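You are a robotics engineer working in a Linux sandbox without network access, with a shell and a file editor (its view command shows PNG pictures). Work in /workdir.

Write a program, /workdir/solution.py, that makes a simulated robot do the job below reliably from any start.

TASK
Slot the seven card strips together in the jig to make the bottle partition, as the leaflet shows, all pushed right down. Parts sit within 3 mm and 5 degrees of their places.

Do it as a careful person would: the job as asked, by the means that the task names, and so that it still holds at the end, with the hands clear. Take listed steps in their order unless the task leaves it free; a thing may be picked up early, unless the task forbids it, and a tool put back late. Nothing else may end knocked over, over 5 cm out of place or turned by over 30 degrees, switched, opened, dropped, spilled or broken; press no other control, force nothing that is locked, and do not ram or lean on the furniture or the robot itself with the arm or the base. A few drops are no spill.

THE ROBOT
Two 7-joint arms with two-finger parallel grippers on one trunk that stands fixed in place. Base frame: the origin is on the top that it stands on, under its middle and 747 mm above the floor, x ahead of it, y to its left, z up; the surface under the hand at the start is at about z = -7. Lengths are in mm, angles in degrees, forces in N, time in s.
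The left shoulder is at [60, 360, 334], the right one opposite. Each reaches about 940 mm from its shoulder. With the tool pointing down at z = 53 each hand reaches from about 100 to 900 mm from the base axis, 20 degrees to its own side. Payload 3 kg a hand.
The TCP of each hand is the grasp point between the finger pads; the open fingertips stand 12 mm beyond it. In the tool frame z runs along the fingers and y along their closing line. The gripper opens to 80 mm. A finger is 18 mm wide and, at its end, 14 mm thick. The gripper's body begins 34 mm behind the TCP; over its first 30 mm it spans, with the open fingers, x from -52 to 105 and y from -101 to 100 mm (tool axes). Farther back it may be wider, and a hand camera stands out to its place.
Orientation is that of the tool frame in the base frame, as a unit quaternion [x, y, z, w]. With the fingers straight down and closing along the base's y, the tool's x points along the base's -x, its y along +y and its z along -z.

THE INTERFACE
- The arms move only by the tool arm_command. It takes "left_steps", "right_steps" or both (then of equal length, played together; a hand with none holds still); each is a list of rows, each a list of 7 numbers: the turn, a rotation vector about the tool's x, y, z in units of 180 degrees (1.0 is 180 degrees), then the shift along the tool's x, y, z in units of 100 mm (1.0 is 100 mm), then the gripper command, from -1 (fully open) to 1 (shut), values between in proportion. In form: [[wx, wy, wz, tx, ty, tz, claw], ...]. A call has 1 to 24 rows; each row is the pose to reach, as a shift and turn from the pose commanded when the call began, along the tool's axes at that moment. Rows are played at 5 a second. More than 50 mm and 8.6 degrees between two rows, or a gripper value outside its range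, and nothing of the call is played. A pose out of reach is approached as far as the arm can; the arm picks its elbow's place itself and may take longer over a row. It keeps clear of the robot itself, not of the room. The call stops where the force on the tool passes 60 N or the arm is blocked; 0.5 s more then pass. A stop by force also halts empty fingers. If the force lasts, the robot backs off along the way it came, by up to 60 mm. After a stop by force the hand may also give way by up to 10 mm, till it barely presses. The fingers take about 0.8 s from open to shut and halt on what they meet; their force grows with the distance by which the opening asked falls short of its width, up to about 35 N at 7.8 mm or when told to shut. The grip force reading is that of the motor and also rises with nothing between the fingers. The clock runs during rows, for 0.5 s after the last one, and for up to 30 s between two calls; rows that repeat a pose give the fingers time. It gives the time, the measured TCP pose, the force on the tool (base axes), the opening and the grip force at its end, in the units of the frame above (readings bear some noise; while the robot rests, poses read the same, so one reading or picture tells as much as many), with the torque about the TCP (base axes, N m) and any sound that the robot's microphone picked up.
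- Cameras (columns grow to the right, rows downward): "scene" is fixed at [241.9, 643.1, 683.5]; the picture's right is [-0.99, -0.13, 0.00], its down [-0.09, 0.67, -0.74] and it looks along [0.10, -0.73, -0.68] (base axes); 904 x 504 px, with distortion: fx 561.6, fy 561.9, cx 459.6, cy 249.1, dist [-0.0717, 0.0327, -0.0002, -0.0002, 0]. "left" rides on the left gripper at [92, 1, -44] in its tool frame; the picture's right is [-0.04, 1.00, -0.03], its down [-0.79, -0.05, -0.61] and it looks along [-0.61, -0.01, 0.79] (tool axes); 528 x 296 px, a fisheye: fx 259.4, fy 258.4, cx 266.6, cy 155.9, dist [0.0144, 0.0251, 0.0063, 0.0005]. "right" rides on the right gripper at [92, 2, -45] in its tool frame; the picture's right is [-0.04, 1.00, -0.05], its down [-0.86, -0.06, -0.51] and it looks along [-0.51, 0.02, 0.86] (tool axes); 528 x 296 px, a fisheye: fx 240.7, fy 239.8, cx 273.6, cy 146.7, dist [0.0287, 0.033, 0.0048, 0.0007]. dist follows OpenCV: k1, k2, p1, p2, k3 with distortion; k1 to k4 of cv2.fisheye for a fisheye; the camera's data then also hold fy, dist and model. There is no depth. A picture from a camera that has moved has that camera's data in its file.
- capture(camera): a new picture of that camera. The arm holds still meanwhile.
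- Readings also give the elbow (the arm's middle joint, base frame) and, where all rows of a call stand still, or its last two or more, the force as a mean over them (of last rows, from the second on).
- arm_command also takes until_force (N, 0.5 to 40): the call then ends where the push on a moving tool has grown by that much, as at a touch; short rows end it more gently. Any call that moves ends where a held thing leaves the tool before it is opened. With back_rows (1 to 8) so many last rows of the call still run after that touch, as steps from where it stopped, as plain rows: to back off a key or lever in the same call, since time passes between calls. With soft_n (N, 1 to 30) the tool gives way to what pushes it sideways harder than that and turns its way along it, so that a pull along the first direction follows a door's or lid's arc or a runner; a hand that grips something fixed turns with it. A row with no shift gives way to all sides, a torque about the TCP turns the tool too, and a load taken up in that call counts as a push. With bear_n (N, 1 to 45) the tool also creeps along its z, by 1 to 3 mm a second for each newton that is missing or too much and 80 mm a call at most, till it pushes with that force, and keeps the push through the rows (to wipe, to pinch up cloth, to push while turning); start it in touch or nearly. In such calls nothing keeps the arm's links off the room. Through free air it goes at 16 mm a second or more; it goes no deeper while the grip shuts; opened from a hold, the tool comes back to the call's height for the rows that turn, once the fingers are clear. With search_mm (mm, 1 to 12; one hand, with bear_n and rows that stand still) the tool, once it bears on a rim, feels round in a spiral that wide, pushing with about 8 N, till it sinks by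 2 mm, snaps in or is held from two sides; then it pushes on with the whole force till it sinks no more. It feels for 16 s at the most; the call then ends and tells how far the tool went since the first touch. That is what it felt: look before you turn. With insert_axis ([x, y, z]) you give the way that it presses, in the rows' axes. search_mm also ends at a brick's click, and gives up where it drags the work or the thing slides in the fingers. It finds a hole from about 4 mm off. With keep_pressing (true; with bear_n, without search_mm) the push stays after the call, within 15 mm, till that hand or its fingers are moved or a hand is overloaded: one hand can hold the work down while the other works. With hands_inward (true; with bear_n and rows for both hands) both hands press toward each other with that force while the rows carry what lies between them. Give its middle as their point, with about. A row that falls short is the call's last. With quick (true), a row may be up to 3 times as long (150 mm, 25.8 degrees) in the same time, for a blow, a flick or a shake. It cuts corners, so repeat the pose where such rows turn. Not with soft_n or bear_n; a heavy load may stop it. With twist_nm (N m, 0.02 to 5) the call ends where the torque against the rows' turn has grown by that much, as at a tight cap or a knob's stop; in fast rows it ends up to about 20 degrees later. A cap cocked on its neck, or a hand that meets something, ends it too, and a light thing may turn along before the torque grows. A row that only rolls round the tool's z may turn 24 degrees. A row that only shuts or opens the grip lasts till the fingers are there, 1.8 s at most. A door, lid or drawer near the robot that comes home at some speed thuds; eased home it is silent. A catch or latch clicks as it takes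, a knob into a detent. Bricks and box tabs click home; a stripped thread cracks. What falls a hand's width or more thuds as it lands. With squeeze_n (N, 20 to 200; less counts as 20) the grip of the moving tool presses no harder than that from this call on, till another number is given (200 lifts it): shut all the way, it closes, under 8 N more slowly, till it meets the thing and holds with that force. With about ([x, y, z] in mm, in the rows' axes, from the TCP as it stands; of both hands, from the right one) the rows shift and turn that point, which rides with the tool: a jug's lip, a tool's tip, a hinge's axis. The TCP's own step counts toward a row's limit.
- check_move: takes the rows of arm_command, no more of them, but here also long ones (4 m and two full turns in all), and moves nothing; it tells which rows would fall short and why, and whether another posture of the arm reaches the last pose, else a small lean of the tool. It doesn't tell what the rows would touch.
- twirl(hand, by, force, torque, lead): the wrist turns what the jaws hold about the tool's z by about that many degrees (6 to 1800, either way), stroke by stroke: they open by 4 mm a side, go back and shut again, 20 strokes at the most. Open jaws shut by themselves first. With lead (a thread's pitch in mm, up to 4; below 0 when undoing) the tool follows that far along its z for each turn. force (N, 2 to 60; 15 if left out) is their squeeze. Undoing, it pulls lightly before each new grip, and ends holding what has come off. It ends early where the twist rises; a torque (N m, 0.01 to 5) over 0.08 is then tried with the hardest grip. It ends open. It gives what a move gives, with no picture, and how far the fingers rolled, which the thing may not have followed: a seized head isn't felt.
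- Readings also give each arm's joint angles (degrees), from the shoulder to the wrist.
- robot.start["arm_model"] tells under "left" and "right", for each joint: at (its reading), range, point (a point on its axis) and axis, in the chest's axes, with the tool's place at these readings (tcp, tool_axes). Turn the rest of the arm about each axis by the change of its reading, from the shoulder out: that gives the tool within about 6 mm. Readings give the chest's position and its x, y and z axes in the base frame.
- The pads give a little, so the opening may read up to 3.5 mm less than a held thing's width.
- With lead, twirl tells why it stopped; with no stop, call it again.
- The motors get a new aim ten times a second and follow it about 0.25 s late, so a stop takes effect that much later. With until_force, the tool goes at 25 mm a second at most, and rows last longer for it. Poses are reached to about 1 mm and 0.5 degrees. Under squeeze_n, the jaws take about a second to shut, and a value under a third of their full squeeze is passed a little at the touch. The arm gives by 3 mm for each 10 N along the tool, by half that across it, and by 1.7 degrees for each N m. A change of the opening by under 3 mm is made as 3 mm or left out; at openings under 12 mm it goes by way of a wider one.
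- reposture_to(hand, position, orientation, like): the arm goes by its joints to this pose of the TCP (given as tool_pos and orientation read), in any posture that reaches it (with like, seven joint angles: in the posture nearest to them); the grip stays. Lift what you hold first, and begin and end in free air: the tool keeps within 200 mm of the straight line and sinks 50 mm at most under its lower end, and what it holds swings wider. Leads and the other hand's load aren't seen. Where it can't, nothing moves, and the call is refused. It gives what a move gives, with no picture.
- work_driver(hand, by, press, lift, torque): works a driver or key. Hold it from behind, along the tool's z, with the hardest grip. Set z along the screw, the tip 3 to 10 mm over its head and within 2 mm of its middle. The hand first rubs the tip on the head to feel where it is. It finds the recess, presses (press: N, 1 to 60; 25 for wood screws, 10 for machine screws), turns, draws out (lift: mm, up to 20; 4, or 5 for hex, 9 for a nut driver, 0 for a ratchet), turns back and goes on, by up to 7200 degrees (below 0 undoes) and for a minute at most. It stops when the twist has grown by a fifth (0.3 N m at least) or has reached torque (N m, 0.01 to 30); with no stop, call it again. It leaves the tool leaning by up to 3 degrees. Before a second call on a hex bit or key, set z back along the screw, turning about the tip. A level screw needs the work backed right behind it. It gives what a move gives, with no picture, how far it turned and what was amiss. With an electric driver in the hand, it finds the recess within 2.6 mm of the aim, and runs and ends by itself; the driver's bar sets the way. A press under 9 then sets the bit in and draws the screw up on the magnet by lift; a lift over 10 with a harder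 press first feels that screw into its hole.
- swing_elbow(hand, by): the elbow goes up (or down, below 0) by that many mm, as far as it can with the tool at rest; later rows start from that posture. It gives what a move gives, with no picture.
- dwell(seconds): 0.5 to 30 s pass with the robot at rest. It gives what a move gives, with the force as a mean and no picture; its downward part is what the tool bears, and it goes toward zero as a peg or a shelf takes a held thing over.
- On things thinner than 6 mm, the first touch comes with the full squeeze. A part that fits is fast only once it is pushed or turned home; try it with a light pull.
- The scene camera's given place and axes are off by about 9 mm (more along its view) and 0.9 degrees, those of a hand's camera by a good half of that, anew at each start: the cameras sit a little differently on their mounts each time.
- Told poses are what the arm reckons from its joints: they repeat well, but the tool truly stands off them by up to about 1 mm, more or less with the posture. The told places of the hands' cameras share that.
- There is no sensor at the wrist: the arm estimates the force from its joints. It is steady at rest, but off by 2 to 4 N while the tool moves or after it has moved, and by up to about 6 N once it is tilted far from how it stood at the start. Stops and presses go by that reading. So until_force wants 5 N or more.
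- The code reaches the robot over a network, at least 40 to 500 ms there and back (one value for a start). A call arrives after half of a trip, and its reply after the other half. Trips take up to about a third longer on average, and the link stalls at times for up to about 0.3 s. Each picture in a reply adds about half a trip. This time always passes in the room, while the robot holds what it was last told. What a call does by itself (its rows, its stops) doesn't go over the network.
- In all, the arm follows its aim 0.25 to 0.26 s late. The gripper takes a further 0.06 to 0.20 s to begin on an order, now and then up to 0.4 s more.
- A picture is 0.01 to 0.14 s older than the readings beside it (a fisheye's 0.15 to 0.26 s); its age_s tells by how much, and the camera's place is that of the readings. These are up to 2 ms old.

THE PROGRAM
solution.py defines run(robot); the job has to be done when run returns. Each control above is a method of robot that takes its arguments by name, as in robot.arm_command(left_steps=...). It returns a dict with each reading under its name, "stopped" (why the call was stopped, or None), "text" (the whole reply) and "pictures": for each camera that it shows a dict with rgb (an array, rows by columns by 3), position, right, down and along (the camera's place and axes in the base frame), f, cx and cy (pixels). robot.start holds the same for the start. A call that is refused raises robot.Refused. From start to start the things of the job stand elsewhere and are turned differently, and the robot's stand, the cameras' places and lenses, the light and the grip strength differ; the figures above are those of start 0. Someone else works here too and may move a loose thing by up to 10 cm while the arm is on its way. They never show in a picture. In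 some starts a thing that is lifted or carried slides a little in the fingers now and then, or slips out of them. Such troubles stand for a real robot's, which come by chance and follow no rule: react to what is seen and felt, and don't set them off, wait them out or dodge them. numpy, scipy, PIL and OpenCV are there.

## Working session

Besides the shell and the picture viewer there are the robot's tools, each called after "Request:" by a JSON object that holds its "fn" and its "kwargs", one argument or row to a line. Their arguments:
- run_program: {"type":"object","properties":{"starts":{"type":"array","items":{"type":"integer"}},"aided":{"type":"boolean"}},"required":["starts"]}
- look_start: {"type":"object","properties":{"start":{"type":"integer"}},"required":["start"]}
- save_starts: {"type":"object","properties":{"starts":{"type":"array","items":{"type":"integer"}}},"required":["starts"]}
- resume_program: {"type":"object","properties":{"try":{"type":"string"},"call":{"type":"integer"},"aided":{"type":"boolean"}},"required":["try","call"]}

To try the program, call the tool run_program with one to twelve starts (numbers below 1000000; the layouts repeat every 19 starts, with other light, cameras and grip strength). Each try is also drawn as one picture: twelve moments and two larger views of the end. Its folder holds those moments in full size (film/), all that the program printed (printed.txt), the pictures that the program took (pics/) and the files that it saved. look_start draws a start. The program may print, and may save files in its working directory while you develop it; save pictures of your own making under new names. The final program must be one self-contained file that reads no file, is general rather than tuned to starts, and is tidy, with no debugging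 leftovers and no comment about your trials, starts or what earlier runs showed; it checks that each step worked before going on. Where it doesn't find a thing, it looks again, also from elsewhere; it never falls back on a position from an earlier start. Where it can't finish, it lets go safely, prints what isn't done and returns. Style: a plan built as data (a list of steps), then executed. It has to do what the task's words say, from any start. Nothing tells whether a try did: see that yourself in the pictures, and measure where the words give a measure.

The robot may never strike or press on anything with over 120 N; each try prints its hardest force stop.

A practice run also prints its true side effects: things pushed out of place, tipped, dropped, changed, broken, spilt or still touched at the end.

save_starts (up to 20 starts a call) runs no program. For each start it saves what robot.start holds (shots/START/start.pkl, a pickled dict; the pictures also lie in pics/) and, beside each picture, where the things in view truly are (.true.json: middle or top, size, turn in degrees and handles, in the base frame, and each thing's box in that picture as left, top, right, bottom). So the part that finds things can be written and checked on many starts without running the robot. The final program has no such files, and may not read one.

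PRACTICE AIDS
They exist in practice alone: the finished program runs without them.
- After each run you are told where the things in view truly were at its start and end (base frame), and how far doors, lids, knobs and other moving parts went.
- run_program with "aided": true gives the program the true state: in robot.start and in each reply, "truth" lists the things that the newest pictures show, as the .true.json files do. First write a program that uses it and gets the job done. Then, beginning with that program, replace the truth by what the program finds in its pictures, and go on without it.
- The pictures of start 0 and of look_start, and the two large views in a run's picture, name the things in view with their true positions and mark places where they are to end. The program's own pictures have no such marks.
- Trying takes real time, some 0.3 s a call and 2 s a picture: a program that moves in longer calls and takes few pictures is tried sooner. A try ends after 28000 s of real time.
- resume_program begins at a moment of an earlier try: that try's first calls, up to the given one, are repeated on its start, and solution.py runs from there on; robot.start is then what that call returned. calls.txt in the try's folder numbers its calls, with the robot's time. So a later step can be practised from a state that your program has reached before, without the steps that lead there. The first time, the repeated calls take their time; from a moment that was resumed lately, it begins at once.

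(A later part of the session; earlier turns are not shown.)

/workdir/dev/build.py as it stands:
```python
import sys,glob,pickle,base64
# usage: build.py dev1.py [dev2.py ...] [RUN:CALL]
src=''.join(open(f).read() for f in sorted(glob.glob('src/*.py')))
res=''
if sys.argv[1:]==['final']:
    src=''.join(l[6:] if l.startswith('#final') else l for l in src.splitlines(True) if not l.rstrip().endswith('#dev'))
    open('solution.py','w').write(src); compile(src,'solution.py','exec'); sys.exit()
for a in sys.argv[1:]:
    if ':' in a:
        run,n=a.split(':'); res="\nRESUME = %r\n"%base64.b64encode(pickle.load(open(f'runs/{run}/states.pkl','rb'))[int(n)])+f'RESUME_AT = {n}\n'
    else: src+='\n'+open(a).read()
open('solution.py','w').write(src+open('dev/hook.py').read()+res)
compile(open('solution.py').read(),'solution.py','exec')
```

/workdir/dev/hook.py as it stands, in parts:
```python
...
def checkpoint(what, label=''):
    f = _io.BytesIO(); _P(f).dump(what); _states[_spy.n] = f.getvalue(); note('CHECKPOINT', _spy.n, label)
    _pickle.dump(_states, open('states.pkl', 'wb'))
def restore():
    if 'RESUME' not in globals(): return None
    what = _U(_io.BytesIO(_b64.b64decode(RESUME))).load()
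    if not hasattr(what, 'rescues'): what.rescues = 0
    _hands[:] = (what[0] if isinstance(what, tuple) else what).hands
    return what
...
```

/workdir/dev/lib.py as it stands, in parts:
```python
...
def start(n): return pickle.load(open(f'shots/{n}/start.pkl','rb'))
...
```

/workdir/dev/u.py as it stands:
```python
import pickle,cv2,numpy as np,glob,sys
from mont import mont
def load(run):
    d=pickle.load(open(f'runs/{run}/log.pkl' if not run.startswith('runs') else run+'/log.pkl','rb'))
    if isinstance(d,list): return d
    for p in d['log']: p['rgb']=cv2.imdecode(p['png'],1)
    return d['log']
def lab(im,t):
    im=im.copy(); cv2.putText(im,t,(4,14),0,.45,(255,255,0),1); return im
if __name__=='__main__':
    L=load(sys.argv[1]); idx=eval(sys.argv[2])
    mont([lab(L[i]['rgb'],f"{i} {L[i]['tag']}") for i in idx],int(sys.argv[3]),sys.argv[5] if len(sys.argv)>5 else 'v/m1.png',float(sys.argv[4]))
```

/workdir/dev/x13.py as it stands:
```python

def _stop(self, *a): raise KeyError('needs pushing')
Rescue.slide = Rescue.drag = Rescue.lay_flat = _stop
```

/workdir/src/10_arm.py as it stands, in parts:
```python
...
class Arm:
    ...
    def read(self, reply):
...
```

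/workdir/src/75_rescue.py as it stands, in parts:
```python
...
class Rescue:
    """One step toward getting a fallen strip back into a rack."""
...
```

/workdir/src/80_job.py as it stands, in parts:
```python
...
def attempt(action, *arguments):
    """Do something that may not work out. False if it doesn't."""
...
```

Request:
{"fn": "run_program", "kwargs": {
  "starts": [131,132,133,134,135,136,137,138,139,140,141,142]
}}

```text
start 131: the program ran to its end; ended at 734 s after 377 calls; force stops 0; side effects: none; picture: runs/075_start131/film.png
truly, at the start (base frame, mm): 
truly, at the end (base frame, mm): 
lL-0.4 lR0.2 lR0.2 sR-0.5 p0.6,0.3,0.6 Setback: a short strip slid in the fingers.
sR-0.5 p0.4,0.5,0.7 sR-0.5 p0.4,0.4,0.6 sR-0.2 p0.4,0.2,0.5 The partition is made, with all seven strips right down.
real 1220 cpu 28

start 132: the program ran to its end; ended at 680 s after 395 calls; force stops 0; side effects: none; picture: runs/075_start132/film.png
truly, at the start (base frame, mm): long strip middle [210.0, -219.0, 24.0], turned -13.0 degrees; long strip middle [237.0, -129.0, 24.0], turned 167.0 degrees; long strip middle [230.0, -160.0, 24.0], turned -13.0 degrees; short strip middle [317.0, 220.0, 24.0], turned 167.0 degrees; short strip middle [310.0, 189.0, 24.0], turned -13.0 degrees; short strip middle [223.0, -191.0, 24.0], turned -13.0 degrees; short strip middle [324.0, 251.0, 24.0], turned -13.0 degrees; leaflet middle [502.0, -9.0, 118.0], turned -95.0 degrees; cut board pile middle [454.0, -371.0, 47.0], turned 29.0 degrees; green swatch middle [429.0, 339.0, 9.0], turned -103.0 degrees; spine cloth roll middle [585.0, 287.0, 3.0], turned -122.0 degrees; spine cloth roll middle [318.0, -323.0, 3.0],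 turned -150.0 degrees; blue swatch middle [423.0, 416.0, 9.0], turned -104.0 degrees; orange swatch middle [467.0, 499.0, 9.0], turned -120.0 degrees; leaflet middle [673.0, 528.0, 118.0], turned -103.0 degrees; purple swatch middle [269.0, 375.0, 9.0], turned -103.0 degrees
truly, at the end (base frame, mm): long strip middle [238.0, 32.0, 28.0], turned -103.0 degrees; long strip middle [307.0, 16.0, 28.0], turned 77.0 degrees; long strip middle [272.0, 24.0, 28.0], turned -103.0 degrees; short strip middle [269.0, 7.0, 28.0], turned 167.0 degrees; short strip middle [276.0, 42.0, 28.0], turned -13.0 degrees; short strip middle [261.0, -28.0, 28.0], turned -13.0 degrees; short strip middle [284.0, 76.0, 28.0], turned -13.0 degrees; red swatch middle [336.0, 521.0, 9.0], turned -105.0 degrees; title cover middle [325.0, 697.0, 10.0], turned -103.0 degrees; binding nut middle [241.0, 567.0, -4.0], turned 103.0 degrees; cream swatch middle [255.0, 468.0, 9.0], turned -127.0 degrees; orange swatch middle [467.0, 499.0, 9.0], turned -120.0 degrees; cut board pile middle [454.0, -371.0, 47.0], turned 29.0 degrees; blue swatch middle [423.0, 416.0, 9.0], turned -104.0 degrees; purple swatch middle [269.0, 375.0, 9.0], turned -103.0 degrees; green swatch middle [429.0, 339.0, 9.0], turned -103.0 degrees
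lL0.1 lL0.3 lL0.2 sL0.5 p1.1,1.3,0.4 sL-0.1 p0.2,0.4,0.5 p0.5,0.3,0.5 Setback: the left arm was stopped: the held thing left the tool; the commanded pose is now the measured one.
sL-0.1 p0.3,0.4,0.1 sL-0.1 p0.2,0.0,0.1 p0.6,0.3,0.4 The partition is made, with all seven strips right down.
real 1147 cpu 28

start 133: the program ran to its end; ended at 898 s after 459 calls; force stops 0; side effects: none; picture: runs/075_start133/film.png
truly, at the start (base frame, mm): long strip middle [367.0, 263.0, 29.0], turned -14.0 degrees; long strip middle [359.0, 230.0, 29.0], turned -14.0 degrees; long strip middle [351.0, 197.0, 29.0], turned -14.0 degrees; short strip middle [274.0, -114.0, 29.0], turned -14.0 degrees; short strip middle [266.0, -147.0, 29.0], turned -14.0 degrees; short strip middle [258.0, -179.0, 29.0], turned -14.0 degrees; short strip middle [250.0, -212.0, 29.0], turned -14.0 degrees; leaflet middle [516.0, 14.0, 118.0], turned -107.0 degrees; green swatch middle [473.0, 347.0, 12.0], turned -104.0 degrees; spine cloth roll middle [673.0, 253.0, 6.0], turned -106.0 degrees; spine cloth roll middle [293.0, -301.0, 6.0], turned -115.0 degrees; blue swatch middle [481.0, 424.0, 12.0], turned -104.0 degrees; purple swatch middle [300.0, 384.0, 12.0], turned -115.0 degrees; orange swatch middle [516.0, 502.0, 12.0], turned -106.0 degrees; cut board pile middle [454.0, -457.0, 10.0], turned -16.0 degrees; cream swatch middle [310.0, 460.0, 12.0], turned -81.0 degrees
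truly, at the end (base frame, mm): long strip middle [275.0, 44.0, 33.0], turned -104.0 degrees; long strip middle [311.0, 36.0, 33.0], turned -104.0 degrees; long strip middle [348.0, 26.0, 33.0], turned -104.0 degrees; short strip middle [307.0, 17.0, 34.0], turned -14.0 degrees; short strip middle [316.0, 54.0, 34.0], turned -14.0 degrees; short strip middle [325.0, 91.0, 34.0], turned -14.0 degrees; short strip middle [298.0, -19.0, 34.0], turned -14.0 degrees; red swatch middle [360.0, 532.0, 12.0], turned -104.0 degrees; binding nut middle [297.0, 602.0, -2.0], turned 88.0 degrees; title cover middle [374.0, 707.0, 12.0], turned -104.0 degrees; cream swatch middle [310.0, 460.0, 12.0], turned -81.0 degrees; cut board pile middle [454.0, -457.0, 10.0], turned -16.0 degrees; orange swatch middle [516.0, 502.0, 12.0], turned -106.0 degrees; purple swatch middle [300.0, 384.0, 12.0], turned -115.0 degrees; blue swatch middle [481.0, 424.0, 12.0], turned -104.0 degrees; green swatch middle [473.0, 347.0, 12.0], turned -104.0 degrees
lL-0.0 lL0.2 lL0.4 sL6.7 p12.3>1.2,2.4>1.2,0.7 sL3.6 p7.0>1.8,3.1>0.9,0.7 p1.0,1.4>0.9,0.4 p0.8,1.5>1.1,0.7 sL2.8 p5.3>1.1,2.7>1.2,0.7 sL11.8 p18.3>2.7,4.9>0.9,0.4 p1.0,1.5>0.9,0.6 The partition is made, with all seven strips right down.
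real 1784 cpu 26

start 134: the program ran to its end; ended at 623 s after 347 calls; force stops 0; side effects: none; picture: runs/075_start134/film.png
truly, at the start (base frame, mm): long strip middle [299.0, 264.0, 27.0], turned 3.0 degrees; long strip middle [305.0, 233.0, 27.0], turned 3.0 degrees; long strip middle [303.0, 201.0, 27.0], turned 3.0 degrees; short strip middle [321.0, -125.0, 27.0], turned 3.0 degrees; short strip middle [323.0, -156.0, 27.0], turned 3.0 degrees; short strip middle [324.0, -188.0, 27.0], turned 3.0 degrees; short strip middle [326.0, -219.0, 27.0], turned 3.0 degrees; leaflet middle [577.0, 38.0, 128.0], turned -80.0 degrees; spine cloth roll middle [573.0, 334.0, 7.0], turned -130.0 degrees; spine cloth roll middle [388.0, -280.0, 7.0], turned -91.0 degrees; cut board pile middle [551.0, -345.0, 13.0], turned -29.0 degrees; green swatch middle [373.0, 366.0, 13.0], turned -73.0 degrees; blue swatch middle [351.0, 452.0, 13.0], turned -78.0 degrees; orange swatch middle [364.0, 526.0, 13.0], turned -82.0 degrees; leaflet middle [558.0, 627.0, 128.0], turned -87.0 degrees
truly, at the end (base frame, mm): long strip middle [277.0, 31.0, 31.0], turned -87.0 degrees; long strip middle [312.0, 33.0, 31.0], turned -87.0 degrees; long strip middle [348.0, 35.0, 31.0], turned -87.0 degrees; short strip middle [311.0, 51.0, 31.0], turned 3.0 degrees; short strip middle [313.0, 16.0, 31.0], turned 3.0 degrees; short strip middle [309.0, 86.0, 31.0], turned 3.0 degrees; short strip middle [315.0, -20.0, 31.0], turned 3.0 degrees; orange swatch middle [364.0, 526.0, 13.0], turned -82.0 degrees; leaflet middle [558.0, 627.0, 128.0], turned -87.0 degrees; red swatch middle [214.0, 521.0, 13.0], turned -87.0 degrees; blue swatch middle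 [351.0, 452.0, 13.0], turned -78.0 degrees; title cover middle [176.0, 693.0, 13.0], turned -87.0 degrees; cream swatch middle [196.0, 444.0, 13.0], turned -87.0 degrees; binding nut middle [134.0, 607.0, -1.0], turned 148.0 degrees; green swatch middle [373.0, 366.0, 13.0], turned -73.0 degrees; purple swatch middle [212.0, 369.0, 13.0], turned -87.0 degrees
lL0.8 lL0.0 lL0.9 sL0.8 p0.9,0.7,0.9 sL0.5 p0.8,0.8,0.8 sR0.1 p0.4,0.4,0.6 sR0.5 p0.5,0.5,0.4 The partition is made, with all seven strips right down.
real 1173 cpu 25

start 135: the program ran to its end; ended at 733 s after 341 calls; force stops 0; side effects: none; picture: runs/075_start135/film.png
truly, at the start (base frame, mm): 
truly, at the end (base frame, mm): long strip middle [310.0, 106.0, 30.0], turned -85.0 degrees; long strip middle [346.0, 109.0, 30.0], turned -85.0 degrees; long strip middle [382.0, 113.0, 30.0], turned -85.0 degrees; short strip middle [341.0, 164.0, 30.0], turned 5.0 degrees; short strip middle [344.0, 128.0, 30.0], turned 5.0 degrees; short strip middle [347.0, 91.0, 30.0], turned 6.0 degrees; short strip middle [351.0, 55.0, 30.0], turned 5.0 degrees; orange swatch middle [371.0, 607.0, 11.0], turned -84.0 degrees; blue swatch middle [379.0, 531.0, 11.0], turned -85.0 degrees; red swatch middle [223.0, 595.0, 11.0], turned -71.0 degrees; green swatch middle [388.0, 452.0, 11.0], turned -85.0 degrees; leaflet middle [567.0, 710.0, 117.0], turned -83.0 degrees; cream swatch middle [188.0, 514.0, 11.0], turned -89.0 degrees; purple swatch middle [233.0, 442.0, 11.0], turned -85.0 degrees; title cover middle [186.0, 765.0, 11.0], turned -85.0 degrees; binding nut middle [125.0, 687.0, -3.0], turned 141.0 degrees
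lL0.2 lL0.9 lL-0.1 sL0.9 p1.7>1.2,1.1,0.8 sL0.3 p1.1,1.1,1.0 sL0.2 p0.8,0.9,0.9 sL0.2 p0.9,1.0,0.8 The partition is made, with all seven strips right down.
real 1182 cpu 26

start 136: the program ran to its end; ended at 595 s after 348 calls; force stops 0; side effects: none; picture: runs/075_start136/film.png
truly, at the start (base frame, mm): long strip middle [375.0, 314.0, 34.0], turned -3.0 degrees; long strip middle [373.0, 280.0, 34.0], turned -3.0 degrees; long strip middle [371.0, 246.0, 34.0], turned -3.0 degrees; short strip middle [355.0, -74.0, 34.0], turned -3.0 degrees; short strip middle [354.0, -108.0, 34.0], turned -3.0 degrees; short strip middle [352.0, -141.0, 34.0], turned -3.0 degrees; short strip middle [350.0, -175.0, 34.0], turned -3.0 degrees; spine cloth roll middle [593.0, 350.0, 11.0], turned -103.0 degrees; green swatch middle [465.0, 407.0, 17.0], turned -85.0 degrees; blue swatch middle [456.0, 493.0, 17.0], turned -93.0 degrees; leaflet middle [668.0, 643.0, 134.0], turned -91.0 degrees; orange swatch middle [460.0, 565.0, 17.0], turned -93.0 degrees; leaflet middle [645.0, 66.0, 134.0], turned -93.0 degrees; cut board pile middle [606.0, -298.0, 15.0], turned 118.0 degrees; purple swatch middle [299.0, 425.0, 17.0], turned -93.0 degrees; spine cloth roll middle [458.0, -329.0, 11.0], turned -104.0 degrees
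truly, at the end (base frame, mm): long strip middle [326.0, 83.0, 38.0], turned -93.0 degrees; long strip middle [363.0, 81.0, 38.0], turned -93.0 degrees; long strip middle [401.0, 79.0, 38.0], turned -93.0 degrees; short strip middle [362.0, 62.0, 38.0], turned -3.0 degrees; short strip middle [364.0, 99.0, 38.0], turned -3.0 degrees; short strip middle [366.0, 137.0, 38.0], turned -3.0 degrees; short strip middle [360.0, 24.0, 38.0], turned -3.0 degrees; red swatch middle [294.0, 584.0, 17.0], turned -103.0 degrees; cream swatch middle [269.0, 501.0, 17.0], turned -91.0 degrees; orange swatch middle [460.0, 565.0, 17.0], turned -93.0 degrees; blue swatch middle [456.0, 493.0, 17.0], turned -93.0 degrees; binding nut middle [233.0, 667.0, 3.0], turned 49.0 degrees; title cover middle [298.0, 751.0, 17.0], turned -93.0 degrees; purple swatch middle [299.0, 425.0, 17.0], turned -93.0 degrees; green swatch middle [465.0, 407.0, 17.0], turned -85.0 degrees; leaflet middle [668.0, 643.0, 134.0], turned -91.0 degrees
lL0.2 lL-0.2 lL0.7 sL0.2 p0.7,0.7,0.5 sL0.2 p0.5,0.9,0.7 sL0.3 p0.6,0.5,0.8 sR-0.1 p0.1,0.0,0.1 The partition is made, with all seven strips right down.
real 1091 cpu 24

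start 137: the program ran to its end; ended at 630 s after 344 calls; force stops 0; side effects: none; picture: runs/075_start137/film.png
truly, at the start (base frame, mm): long strip middle [339.0, 132.0, 31.0], turned 5.0 degrees; long strip middle [342.0, 100.0, 31.0], turned 5.0 degrees; long strip middle [345.0, 68.0, 31.0], turned 5.0 degrees; short strip middle [373.0, -255.0, 31.0], turned 5.0 degrees; short strip middle [376.0, -287.0, 31.0], turned 5.0 degrees; short strip middle [359.0, -321.0, 31.0], turned 5.0 degrees; short strip middle [382.0, -351.0, 31.0], turned 5.0 degrees; cut board pile middle [675.0, -444.0, 55.0], turned 12.0 degrees; leaflet middle [617.0, -85.0, 131.0], turned -94.0 degrees; spine cloth roll middle [439.0, -422.0, 8.0], turned 99.0 degrees; spine cloth roll middle [619.0, 187.0, 8.0], turned -49.0 degrees; green swatch middle [404.0, 252.0, 16.0], turned -84.0 degrees; blue swatch middle [395.0, 323.0, 16.0], turned -85.0 degrees
truly, at the end (base frame, mm): long strip middle [324.0, -102.0, 35.0], turned -85.0 degrees; long strip middle [360.0, -99.0, 35.0], turned -85.0 degrees; long strip middle [396.0, -96.0, 35.0], turned -85.0 degrees; short strip middle [358.0, -81.0, 35.0], turned 5.0 degrees; short strip middle [361.0, -117.0, 35.0], turned 5.0 degrees; short strip middle [365.0, -153.0, 35.0], turned 5.0 degrees; short strip middle [355.0, -45.0, 35.0], turned 5.0 degrees; title cover middle [203.0, 557.0, 16.0], turned -85.0 degrees; leaflet middle [587.0, 503.0, 131.0], turned -85.0 degrees; orange swatch middle [389.0, 401.0, 16.0], turned -81.0 degrees; spine cloth roll middle [439.0, -422.0, 8.0], turned 99.0 degrees; red swatch middle [246.0, 386.0, 16.0], turned -85.0 degrees; blue swatch middle [395.0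, 323.0, 16.0], turned -85.0 degrees
lL0.5 lL0.9 lL0.4 sR0.3 p0.3,0.3,0.4 sR-0.1 p0.3,0.6,0.6 sR0.1 p0.3,0.5,0.4 sR-0.1 p0.4,0.2,0.4 The partition is made, with all seven strips right down.
real 1133 cpu 25

start 138: the program ran to its end; ended at 442 s after 236 calls; force stops 0; side effects: none; picture: runs/075_start138/film.png
truly, at the start (base frame, mm): long strip middle [303.0, -166.0, 28.0], turned 13.0 degrees; long strip middle [305.0, -201.0, 28.0], turned 13.0 degrees; long strip middle [318.0, -232.0, 28.0], turned 13.0 degrees; short strip middle [392.0, -544.0, 28.0], turned 13.0 degrees; short strip middle [399.0, -577.0, 28.0], turned 13.0 degrees; short strip middle [407.0, -610.0, 28.0], turned 13.0 degrees; short strip middle [415.0, -642.0, 28.0], turned 13.0 degrees; leaflet middle [595.0, -411.0, 131.0], turned -79.0 degrees; spine cloth roll middle [506.0, -112.0, 5.0], turned -117.0 degrees; leaflet middle [494.0, 235.0, 131.0], turned -77.0 degrees; green swatch middle [351.0, -52.0, 11.0], turned -66.0 degrees; blue swatch middle [331.0, 29.0, 11.0], turned -77.0 degrees; spine cloth roll middle [488.0, -736.0, 5.0], turned -126.0 degrees; orange swatch middle [335.0, 108.0, 11.0], turned -77.0 degrees
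truly, at the end (base frame, mm): long strip middle [393.0, -385.0, 32.0], turned -77.0 degrees; long strip middle [356.0, -394.0, 32.0], turned -77.0 degrees; long strip middle [320.0, -403.0, 32.0], turned -77.0 degrees; short strip middle [394.0, -545.0, 38.0], turned 11.0 degrees; short strip middle [399.0, -577.0, 28.0], turned 13.0 degrees; short strip middle [407.0, -610.0, 28.0], turned 13.0 degrees; short strip middle [404.0, -514.0, 34.0], turned 13.0 degrees; leaflet middle [595.0, -411.0, 131.0], turned -79.0 degrees; spine cloth roll middle [488.0, -736.0, 5.0], turned -126.0 degrees; cut board pile middle [713.0, -741.0, 11.0], turned 5.0 degrees
lR0.4 lR0.5 lR1.1 Setback: the right arm was stopped: the held thing left the tool; the commanded pose is now the measured one.
<0,-165,51 t18 y0 w0?> <54,-92,47 t127 y-89 w1?> <8,-127,23 t78 y-1 w11?> <8,-128,19 t77 y0 w18?> liftr,0,15,22,-67,10,270 g20 g0.0 hand Setback: the fingers do not hold the short strip.
Setback: neither hand gets a view of the work.
Setback: neither hand gets a view of the work.
Setback: neither hand gets a view of the work.
Setback: neither hand gets a view of the work.
Setback: neither hand gets a view of the work.
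Setback: neither hand gets a view of the work.
Setback: neither hand gets a view of the work.
Setback: neither hand gets a view of the work.
FAILED slot in the inner left short strip
Setback: the right arm does not reach [ 399. -534.  350.].
real 599 cpu 53

start 139: the program ran to its end; ended at 741 s after 419 calls; force stops 0; side effects: none; picture: runs/075_start139/film.png
truly, at the start (base frame, mm): 
truly, at the end (base frame, mm): long strip middle [334.0, -138.0, 37.0], turned -104.0 degrees; long strip middle [263.0, -120.0, 37.0], turned -104.0 degrees; long strip middle [298.0, -129.0, 37.0], turned -104.0 degrees; short strip middle [303.0, -111.0, 38.0], turned 166.0 degrees; short strip middle [312.0, -75.0, 38.0], turned -14.0 degrees; short strip middle [294.0, -147.0, 38.0], turned -14.0 degrees; short strip middle [285.0, -183.0, 37.0], turned -14.0 degrees; title cover middle [367.0, 542.0, 18.0], turned -104.0 degrees; spine cloth roll middle [266.0, -544.0, 10.0], turned -117.0 degrees; cut board pile middle [446.0, -540.0, 18.0], turned -16.0 degrees; binding nut middle [327.0, 418.0, 4.0], turned 128.0 degrees; red swatch middle [351.0, 366.0, 17.0], turned -104.0 degrees; cream swatch middle [311.0, 298.0, 17.0], turned -104.0 degrees
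lL0.6 lR0.3 lR1.1 Setback: a short strip slid in the fingers.
sL0.4 p0.4,0.6,0.4 Setback: the left arm was stopped: the held thing left the tool; the commanded pose is now the measured one.
sL0.7 p0.5,0.4,0.7 sR-2.3 p0.2,0.6,0.5 sR-2.3 p0.6,0.7,0.6 The partition is made, with all seven strips right down.
real 1209 cpu 30

start 140: the program ran to its end; ended at 691 s after 363 calls; force stops 0; side effects: none; picture: runs/075_start140/film.png
truly, at the start (base frame, mm): long strip middle [350.0, 207.0, 32.0], turned -8.0 degrees; long strip middle [335.0, 175.0, 32.0], turned -8.0 degrees; long strip middle [330.0, 143.0, 32.0], turned -8.0 degrees; short strip middle [283.0, -177.0, 32.0], turned -8.0 degrees; short strip middle [278.0, -209.0, 32.0], turned -8.0 degrees; short strip middle [274.0, -241.0, 32.0], turned -8.0 degrees; short strip middle [269.0, -274.0, 32.0], turned -8.0 degrees; spine cloth roll middle [601.0, 254.0, 9.0], turned -125.0 degrees; cut board pile middle [489.0, -394.0, 16.0], turned -20.0 degrees; green swatch middle [437.0, 303.0, 16.0], turned -98.0 degrees; leaflet middle [565.0, -30.0, 127.0], turned -100.0 degrees; blue swatch middle [438.0, 380.0, 16.0], turned -98.0 degrees; leaflet middle [666.0, 511.0, 127.0], turned -98.0 degrees; orange swatch middle [470.0, 452.0, 16.0], turned -98.0 degrees; spine cloth roll middle [315.0, -390.0, 9.0], turned -85.0 degrees; purple swatch middle [275.0, 327.0, 16.0], turned -98.0 degrees
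truly, at the end (base frame, mm): long strip middle [271.0, -18.0, 36.0], turned -98.0 degrees; long strip middle [306.0, -23.0, 36.0], turned -98.0 degrees; long strip middle [342.0, -28.0, 36.0], turned -98.0 degrees; short strip middle [309.0, -5.0, 36.0], turned -8.0 degrees; short strip middle [304.0, -41.0, 36.0], turned -8.0 degrees; short strip middle [314.0, 31.0, 36.0], turned -8.0 degrees; short strip middle [298.0, -77.0, 36.0], turned -8.0 degrees; title cover middle [305.0, 652.0, 17.0], turned -98.0 degrees; red swatch middle [298.0, 488.0, 16.0], turned -115.0 degrees; binding nut middle [203.0, 564.0, 3.0], turned 138.0 degrees; cream swatch middle [278.0, 411.0, 16.0], turned -98.0 degrees; orange swatch middle [470.0, 452.0, 16.0], turned -98.0 degrees; spine cloth roll middle [315.0, -390.0, 9.0], turned -85.0 degrees; blue swatch middle [438.0, 380.0, 16.0], turned -98.0 degrees; cut board pile middle [489.0, -394.0, 16.0], turned -20.0 degrees; leaflet middle [666.0, 511.0, 127.0], turned -98.0 degrees
lL1.0 lL0.7 lL0.8 sL1.0 p1.0,1.1,0.4 sL1.1 p1.1,1.1,0.6 p0.8,1.0,0.8 sR-0.5 p1.1,1.0,0.5 sR0.1 p1.2,1.1,0.6 The partition is made, with all seven strips right down.
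real 1167 cpu 26

start 141: the program ran to its end; ended at 756 s after 371 calls; force stops 0; side effects: none; picture: runs/075_start141/film.png
truly, at the start (base frame, mm): long strip middle [337.0, 198.0, 34.0], turned -8.0 degrees; long strip middle [333.0, 166.0, 34.0], turned -8.0 degrees; long strip middle [281.0, -219.0, 34.0], turned 172.0 degrees; short strip middle [272.0, -283.0, 34.0], turned 172.0 degrees; short strip middle [285.0, -187.0, 34.0], turned -8.0 degrees; short strip middle [277.0, -251.0, 34.0], turned -8.0 degrees; short strip middle [329.0, 134.0, 34.0], turned -8.0 degrees; leaflet middle [529.0, -55.0, 138.0], turned -101.0 degrees; spine cloth roll middle [609.0, 231.0, 13.0], turned -90.0 degrees; green swatch middle [434.0, 295.0, 19.0], turned -98.0 degrees; spine cloth roll middle [360.0, -407.0, 13.0], turned -128.0 degrees; cut board pile middle [499.0, -494.0, 18.0], turned -12.0 degrees; blue swatch middle [424.0, 378.0, 19.0], turned -97.0 degrees; orange swatch middle [466.0, 444.0, 19.0], turned -98.0 degrees; leaflet middle [660.0, 505.0, 138.0], turned -98.0 degrees; purple swatch middle [277.0, 328.0, 19.0], turned -110.0 degrees
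truly, at the end (base frame, mm): long strip middle [306.0, -32.0, 38.0], turned -98.0 degrees; long strip middle [342.0, -36.0, 38.0], turned -98.0 degrees; long strip middle [271.0, -27.0, 38.0], turned 82.0 degrees; short strip middle [299.0, -86.0, 38.0], turned 172.0 degrees; short strip middle [304.0, -50.0, 38.0], turned -8.0 degrees; short strip middle [314.0, 22.0, 38.0], turned -8.0 degrees; short strip middle [309.0, -14.0, 38.0], turned -8.0 degrees; title cover middle [298.0, 642.0, 19.0], turned -98.0 degrees; red swatch middle [302.0, 466.0, 19.0], turned -98.0 degrees; cut board pile middle [499.0, -494.0, 18.0], turned -12.0 degrees; spine cloth roll middle [360.0, -407.0, 13.0], turned -128.0 degrees; orange swatch middle [466.0, 444.0, 19.0], turned -98.0 degrees; cream swatch middle [270.0, 394.0, 19.0], turned -98.0 degrees; blue swatch middle [424.0, 378.0, 19.0], turned -97.0 degrees; leaflet middle [660.0, 505.0, 138.0], turned -98.0 degrees; purple swatch middle [277.0, 328.0, 19.0], turned -110.0 degrees
lL0.1 lL-0.2 lL0.4 sL1.5 p3.0>1.0,1.3>0.5,0.8 sL0.6 p0.6,0.6,0.8 sR-0.3 p4.6>0.6,1.2,1.4>0.6 sR-1.3 p1.0,0.6,0.8 p1.1,1.1,0.8 The partition is made, with all seven strips right down.
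real 1412 cpu 26

start 142: the program ran to its end; ended at 788 s after 455 calls; force stops 0; side effects: none; picture: runs/075_start142/film.png
truly, at the start (base frame, mm): long strip middle [270.0, 343.0, 33.0], turned 12.0 degrees; long strip middle [276.0, 311.0, 33.0], turned 12.0 degrees; long strip middle [355.0, -69.0, 33.0], turned -168.0 degrees; short strip middle [348.0, -37.0, 33.0], turned 12.0 degrees; short strip middle [283.0, 278.0, 33.0], turned -168.0 degrees; short strip middle [362.0, -102.0, 33.0], turned 12.0 degrees; short strip middle [369.0, -134.0, 33.0], turned 12.0 degrees; leaflet middle [566.0, 95.0, 130.0], turned -79.0 degrees; spine cloth roll middle [456.0, 386.0, 11.0], turned -73.0 degrees; cut board pile middle [633.0, -227.0, 53.0], turned 15.0 degrees; green swatch middle [319.0, 458.0, 17.0], turned -79.0 degrees; spine cloth roll middle [485.0, -260.0, 11.0], turned -107.0 degrees; blue swatch middle [288.0, 533.0, 17.0], turned -76.0 degrees; leaflet middle [472.0, 740.0, 130.0], turned -78.0 degrees; orange swatch middle [309.0, 617.0, 17.0], turned -78.0 degrees; purple swatch middle [176.0, 441.0, 17.0], turned -63.0 degrees
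truly, at the end (base frame, mm): long strip middle [281.0, 107.0, 37.0], turned -78.0 degrees; long strip middle [317.0, 115.0, 37.0], turned -78.0 degrees; long strip middle [353.0, 122.0, 37.0], turned 102.0 degrees; short strip middle [321.0, 96.0, 37.0], turned 12.0 degrees; short strip middle [328.0, 61.0, 37.0], turned -168.0 degrees; short strip middle [313.0, 133.0, 37.0], turned 11.0 degrees; short strip middle [306.0, 169.0, 37.0], turned -168.0 degrees; leaflet middle [472.0, 740.0, 130.0], turned -78.0 degrees; orange swatch middle [309.0, 617.0, 17.0], turned -78.0 degrees; blue swatch middle [288.0, 533.0, 17.0], turned -76.0 degrees; green swatch middle [319.0, 458.0, 17.0], turned -79.0 degrees; purple swatch middle [176.0, 441.0, 17.0], turned -63.0 degrees; spine cloth roll middle [456.0, 386.0, 11.0], turned -73.0 degrees; title cover middle [85.0, 748.0, 17.0], turned -78.0 degrees
lL0.6 lL0.8 lL0.4 Setback: a short strip slid in the fingers.
Setback: a short strip slid in the fingers.
sL-2.8 p0.8,0.8,0.8 Setback: a short strip slid in the fingers.
sR-0.7 p0.4,0.4,0.6 sR-0.1 p0.4,0.5,0.3 sL-2.6 p0.8,0.5,0.5 The partition is made, with all seven strips right down.
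real 1293 cpu 32
```

```bash
cd /workdir && grep -v capture runs/075_start138/trace.txt | cut -c1-200 | sed -n '/CHECKPOINT.*found/,$p' | head -28; grep -B3 'held thing left' runs/075_start138/trace.txt | cut -c1-120; tail -3 runs/075_start138/calls.txt | cut -c1-400
```

```text
   # CHECKPOINT 208 found
209 t399 arm r [-57.4 -127.9 108.4] h84.5 p1.2 b-21.1 F[0.9 -0.4 -0.7] g37.2   
210 t402 arm r [-57.8 -128.3 55.7] h84.5 p1.2 b-21.1 F[0.1 -0.8 -0.5] g37.2 until=8.0  
211 t406 arm r [-46.4 -129.4 27.4] h84.6 p1.1 b-21.6 F[0.4 0.2 -1.4] g37.2 until=6.0  
212 t412 arm r [-47.6 -129.2 28.9] h83.9 p0.7 b-22.1 F[-3.2 0.3 4.4] g19.8   
213 t416 arm r [-46.5 -129.2 125.1] h84.5 p1.2 b-21.5 F[-0.3 -0.1 -2.0] g0.0   
214 t419 arm r [-46.6 -129.9 163.0] h84.5 p1.2 b-21.5 F[-0.5 -0.2 -1.6] g0.0   
215 t422 arm r [3.2 -95.9 161.5] h35.7 p12.3 b-10.4 F[1.2 0.3 0.3] g0.0   
216 t423 arm r [2.2 -95.3 161.6] h35.3 p12.3 b-10.4 F[1.9 0.1 0.4] g0.0   
217 t424 arm r [2.7 -94.7 160.0] h34.3 p12.3 b-10.7 F[0.9 0.9 0.5] g0.0   
218 t425 arm r [4.2 -103.6 160.0] h33.2 p12.1 b-11.0 F[3.2 0.4 -0.2] g0.0   
219 t426 arm r [4.6 -112.5 160.3] h31.5 p11.6 b-11.4 F[2.0 0.7 -0.3] g0.0   
220 t427 arm r [5.0 -120.3 160.8] h30.6 p11.6 b-11.4 F[1.7 1.1 -1.1] g0.0   
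   # CHECKPOINT 220 slot in the inner left short strip
221 t428 arm r [5.8 -119.5 160.8] h29.5 p11.5 b-11.9 F[2.2 1.1 -1.3] g0.0   
222 t429 arm r [6.0 -118.0 159.9] h29.0 p11.4 b-11.9 F[2.7 1.5 -0.7] g0.0   
223 t430 arm r [5.7 -116.5 159.9] h28.0 p11.5 b-11.9 F[1.8 1.2 -1.2] g0.0   
224 t431 arm r [7.1 -124.2 160.7] h27.0 p10.8 b-12.3 F[1.1 0.7 -1.0] g0.0   
225 t432 arm r [7.5 -132.7 161.8] h26.1 p10.7 b-12.7 F[1.4 0.9 -0.5] g0.0   
226 t433 arm r [8.2 -141.4 163.8] h24.7 p10.0 b-13.0 F[1.7 2.1 0.6] g0.0   
   # CHECKPOINT 226 slot in the inner left short strip
227 t434 arm r [8.6 -139.2 162.8] h24.0 p9.8 b-13.2 F[1.5 0.9 0.1] g0.0   
228 t435 arm r [8.6 -137.2 163.1] h23.5 p9.8 b-13.3 F[1.2 1.2 0.2] g0.0   
229 t436 arm r [8.4 -134.9 162.1] h23.0 p9.8 b-13.3 F[1.6 0.8 -0.6] g0.0   
230 t437 arm r [8.5 -139.1 162.2] h22.5 p9.6 b-13.8 F[1.2 1.2 -0.5] g0.0   
231 t438 arm r [9.5 -144.0 162.0] h22.0 p9.6 b-13.8 F[1.3 0.4 -0.4] g0.0   
232 t439 arm r [9.2 -147.0 161.8] h21.4 p9.6 b-13.7 F[1.6 0.1 0.5] g0.0   
   # CHECKPOINT 232 slot in the inner left short strip
144 t270 arm r [19.3 -255.4 41.4] h-0.1 p9.7 b-0.1 F[1.5 -0.1 0.0] g2.1   
145 t271 arm r [18.2 -255.1 60.6] h-0.1 p9.7 b-0.1 F[0.8 0.6 -0.5] g2.1   
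146 t273 arm r [18.6 -255.1 130.2] h-0.1 p9.8 b-0.2 F[1.4 -0.5 0.0] g2.1   
147 t275 arm r [18.7 -102.0 132.3] h0.1 p10.0 b-0.3 F[0.5 -0.1 0.0] g0.0  STOP  the held thing left the tool; the comma 
234 440.9 s arm_command
235 441.9 s arm_command
236 442.1 s capture
```

View /workdir/runs/075_start138/film.png

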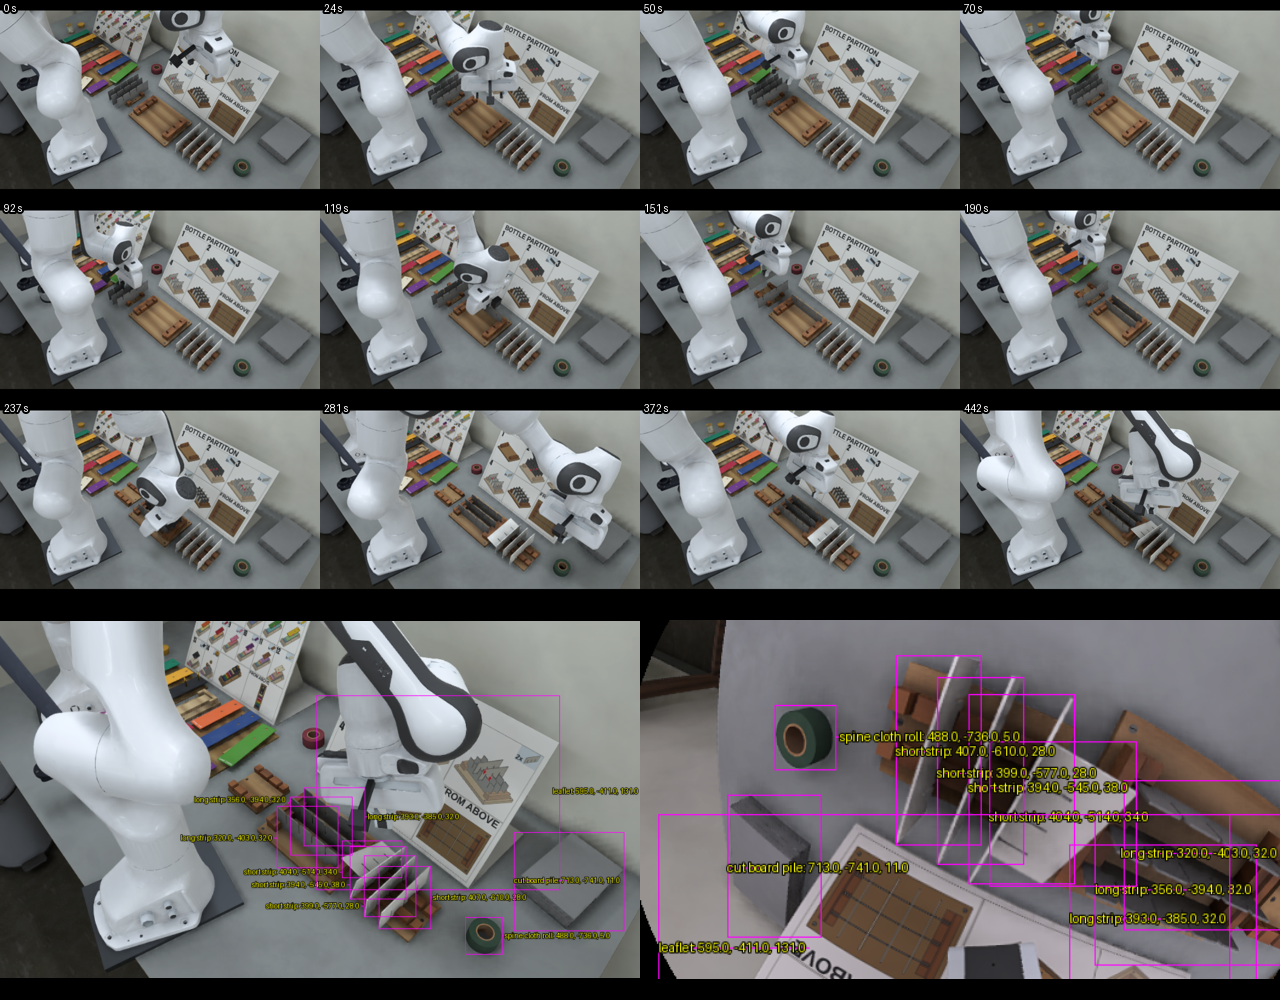

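```bash
cd /workdir && cat > /tmp/q.py <<'E'
DROPS=[]
_r0 = run
def run(robot):
    global SHOWQ; SHOWQ=True
    job=restore(); h=job.hands[0]; print(h.joints, robot.start['arm_model']['right']['range'] if 'arm_model' in robot.start else '')
    attempt(Rescue(job, vars(job).pop('found')).act)
    attempt(job.find_strips); print(robot.last['text'][-600:]); checkpoint(job,'stuck')
E
python3 dev/build.py dev/x13.py dev/x14.py /tmp/q.py 075_start138:208
```

```text
(no output)
```

Request:
{"fn": "resume_program", "kwargs": {
  "try": "075_start138",
  "call": 208,
  "aided": true
}}

```text
start 138: the program ran to its end; ended at 418 s after 13 calls; force stops 0; side effects: none; picture: runs/076_start138/film.png
truly, at the start (base frame, mm): long strip middle [303.0, -166.0, 28.0], turned 13.0 degrees; long strip middle [305.0, -201.0, 28.0], turned 13.0 degrees; long strip middle [318.0, -232.0, 28.0], turned 13.0 degrees; short strip middle [392.0, -544.0, 28.0], turned 13.0 degrees; short strip middle [399.0, -577.0, 28.0], turned 13.0 degrees; short strip middle [407.0, -610.0, 28.0], turned 13.0 degrees; short strip middle [415.0, -642.0, 28.0], turned 13.0 degrees; leaflet middle [595.0, -411.0, 131.0], turned -79.0 degrees; spine cloth roll middle [506.0, -112.0, 5.0], turned -117.0 degrees; leaflet middle [494.0, 235.0, 131.0], turned -77.0 degrees; green swatch middle [351.0, -52.0, 11.0], turned -66.0 degrees; blue swatch middle [331.0, 29.0, 11.0], turned -77.0 degrees; spine cloth roll middle [488.0, -736.0, 5.0], turned -126.0 degrees; orange swatch middle [335.0, 108.0, 11.0], turned -77.0 degrees
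truly, at the end (base frame, mm): long strip middle [393.0, -385.0, 32.0], turned -77.0 degrees; long strip middle [356.0, -394.0, 32.0], turned -77.0 degrees; long strip middle [320.0, -403.0, 32.0], turned -77.0 degrees; short strip middle [396.0, -546.0, 39.0], turned 12.0 degrees; short strip middle [399.0, -577.0, 28.0], turned 13.0 degrees; short strip middle [407.0, -610.0, 28.0], turned 13.0 degrees; short strip middle [405.0, -513.0, 29.0], turned 13.0 degrees; leaflet middle [595.0, -411.0, 131.0], turned -79.0 degrees; spine cloth roll middle [488.0, -736.0, 5.0], turned -126.0 degrees; cut board pile middle [713.0, -741.0, 11.0], turned 5.0 degrees; spine cloth roll middle [506.0, -112.0, 5.0], turned -117.0 degrees
[-9.3, -0.5, 0.8, 152.2, -52.6, 40.1, -47.0] [[-164.0, 164.0], [-99.0, 99.0], [-164.0, 164.0], [6.0, 174.0], [-164.0, 164.0], [-33.0, 179.0], [-209.0, 119.0]]
liftr,0,15,22,-67,10,270 g19 g0.0 hand Setback: the fingers do not hold the short strip.
Setback: neither hand gets a view of the work.
512.2, 163.6]
right_orientation: [-0.387, 0.911, -0.13, -0.06]
right_wrist_force: [1.5, 1.6, 0.5]
right_torque: [-0.02, 0.31, -0.07]
right_finger_gap: 0.0
right_grip_force: 17.7
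right_joint angles: [-130.8, -26.4, 106.7, 134.4, -161.9, -33.0, 98.0]
right_elbow: [225.0, -289.1, 607.0]
right hand out of reach, approached as far as the arm can: row 1 (row 1: joint 5, 6 at its end (1 is at the shoulder); short by 19.0 mm and 4.0 degrees)
right joints allow a turn about the tool's z of: [20.0, -300.0]
chest position: [0.1, -0.1, 334.2]
chest axes: [[1.0, 0.0, 0.0], [0.0, 1.0, 0.0], [0.0, 0.0, 1.0]]

END l38,0,28/0 l0,0,28/0 l-37,-1,28/0 s4,-158,35/14 s0,-188,24/0 s0,-222,24/0 s20,-128,25/84
real 21 cpu 2
```

```bash
cd /workdir && cut -c1-260 runs/076_start138/trace.txt | head -14; python3 -c "
exec(open('dev/lib.py').read()); print(start(5)['arm_model']['right']['range'])"
```

```text
209 t389 arm r [-57.6 -128.0 107.8] h84.5 p1.3 b-21.5 F[0.5 1.1 0.3] g37.2 NEWl[38.1 -0.2 28.0] y89 t0 NEWl[-0.0 -0.4 28.0] y89 t0 NEWl[-37.1 -0.9 28.0] y89 t0 NEWs[-2.0 -156.2 24.0] y0 t6 NEWs[-0.3 -188.4 24.0] y0 t0 NEWs[-0.2 -222.4 24.0] y0 t0 NEWs[9.1 -126
210 t393 arm r [-57.2 -128.3 55.6] h84.5 p1.3 b-21.5 F[0.3 -0.7 0.3] g37.2 until=8.0   q[-37, 18, -18, 170, -53, -30, -100]
211 t396 arm r [-46.3 -129.5 28.0] h84.5 p1.0 b-21.1 F[0.3 -0.7 0.0] g37.2 until=6.0   q[-41, 25, -10, 168, -42, -32, -108]
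212 t402 arm r [-47.7 -129.9 29.6] h84.0 p0.7 b-21.7 F[-5.2 -0.2 4.0] g18.6 NEWs[13.0 -127.8 18.0] y0 t75    q[-42, 25, -9, 168, -43, -33, -107]
213 t407 arm r [-46.8 -129.5 125.0] h84.5 p1.0 b-21.1 F[1.0 -1.6 -0.7] g0.0 NEWs[3.9 -157.5 35.0] y-1 t14 NEWs[20.2 -127.5 25.0] y0 t84    q[-54, 4, -4, 159, -110, -20, -42]
214 t409 arm r [-46.5 -129.6 163.8] h84.5 p1.0 b-21.1 F[-0.3 0.2 0.0] g0.0    q[-50, -2, -3, 153, -133, -24, -14]
215 t412 arm r [1.5 -98.4 160.0] h37.5 p12.9 b-10.0 F[1.7 1.0 0.3] g0.0    q[-124, -25, 104, 137, -164, -33, 97]
216 t413 arm r [1.4 -98.3 158.8] h36.8 p13.0 b-9.8 F[1.8 0.4 0.4] g0.0    q[-124, -26, 104, 137, -163, -33, 97]
217 t414 arm r [1.5 -97.5 157.6] h36.0 p12.9 b-9.8 F[1.8 -0.3 0.0] g0.0    q[-125, -26, 104, 137, -162, -33, 97]
218 t415 arm r [2.4 -105.9 157.9] h34.2 p12.7 b-10.3 F[2.3 1.0 -0.5] g0.0    q[-127, -26, 106, 136, -164, -33, 99]
219 t416 arm r [3.6 -114.2 158.4] h33.2 p12.7 b-10.9 F[1.7 2.3 -1.0] g0.0    q[-129, -26, 106, 135, -163, -33, 99]
220 t417 arm r [4.1 -122.9 159.6] h31.5 p12.1 b-11.2 F[1.8 1.2 0.5] g0.0    q[-131, -26, 107, 134, -162, -33, 98]
   # CHECKPOINT 220 stuck
[[-164.0, 164.0], [-99.0, 99.0], [-164.0, 164.0], [6.0, 174.0], [-164.0, 164.0], [-33.0, 179.0], [-209.0, 119.0]]
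```

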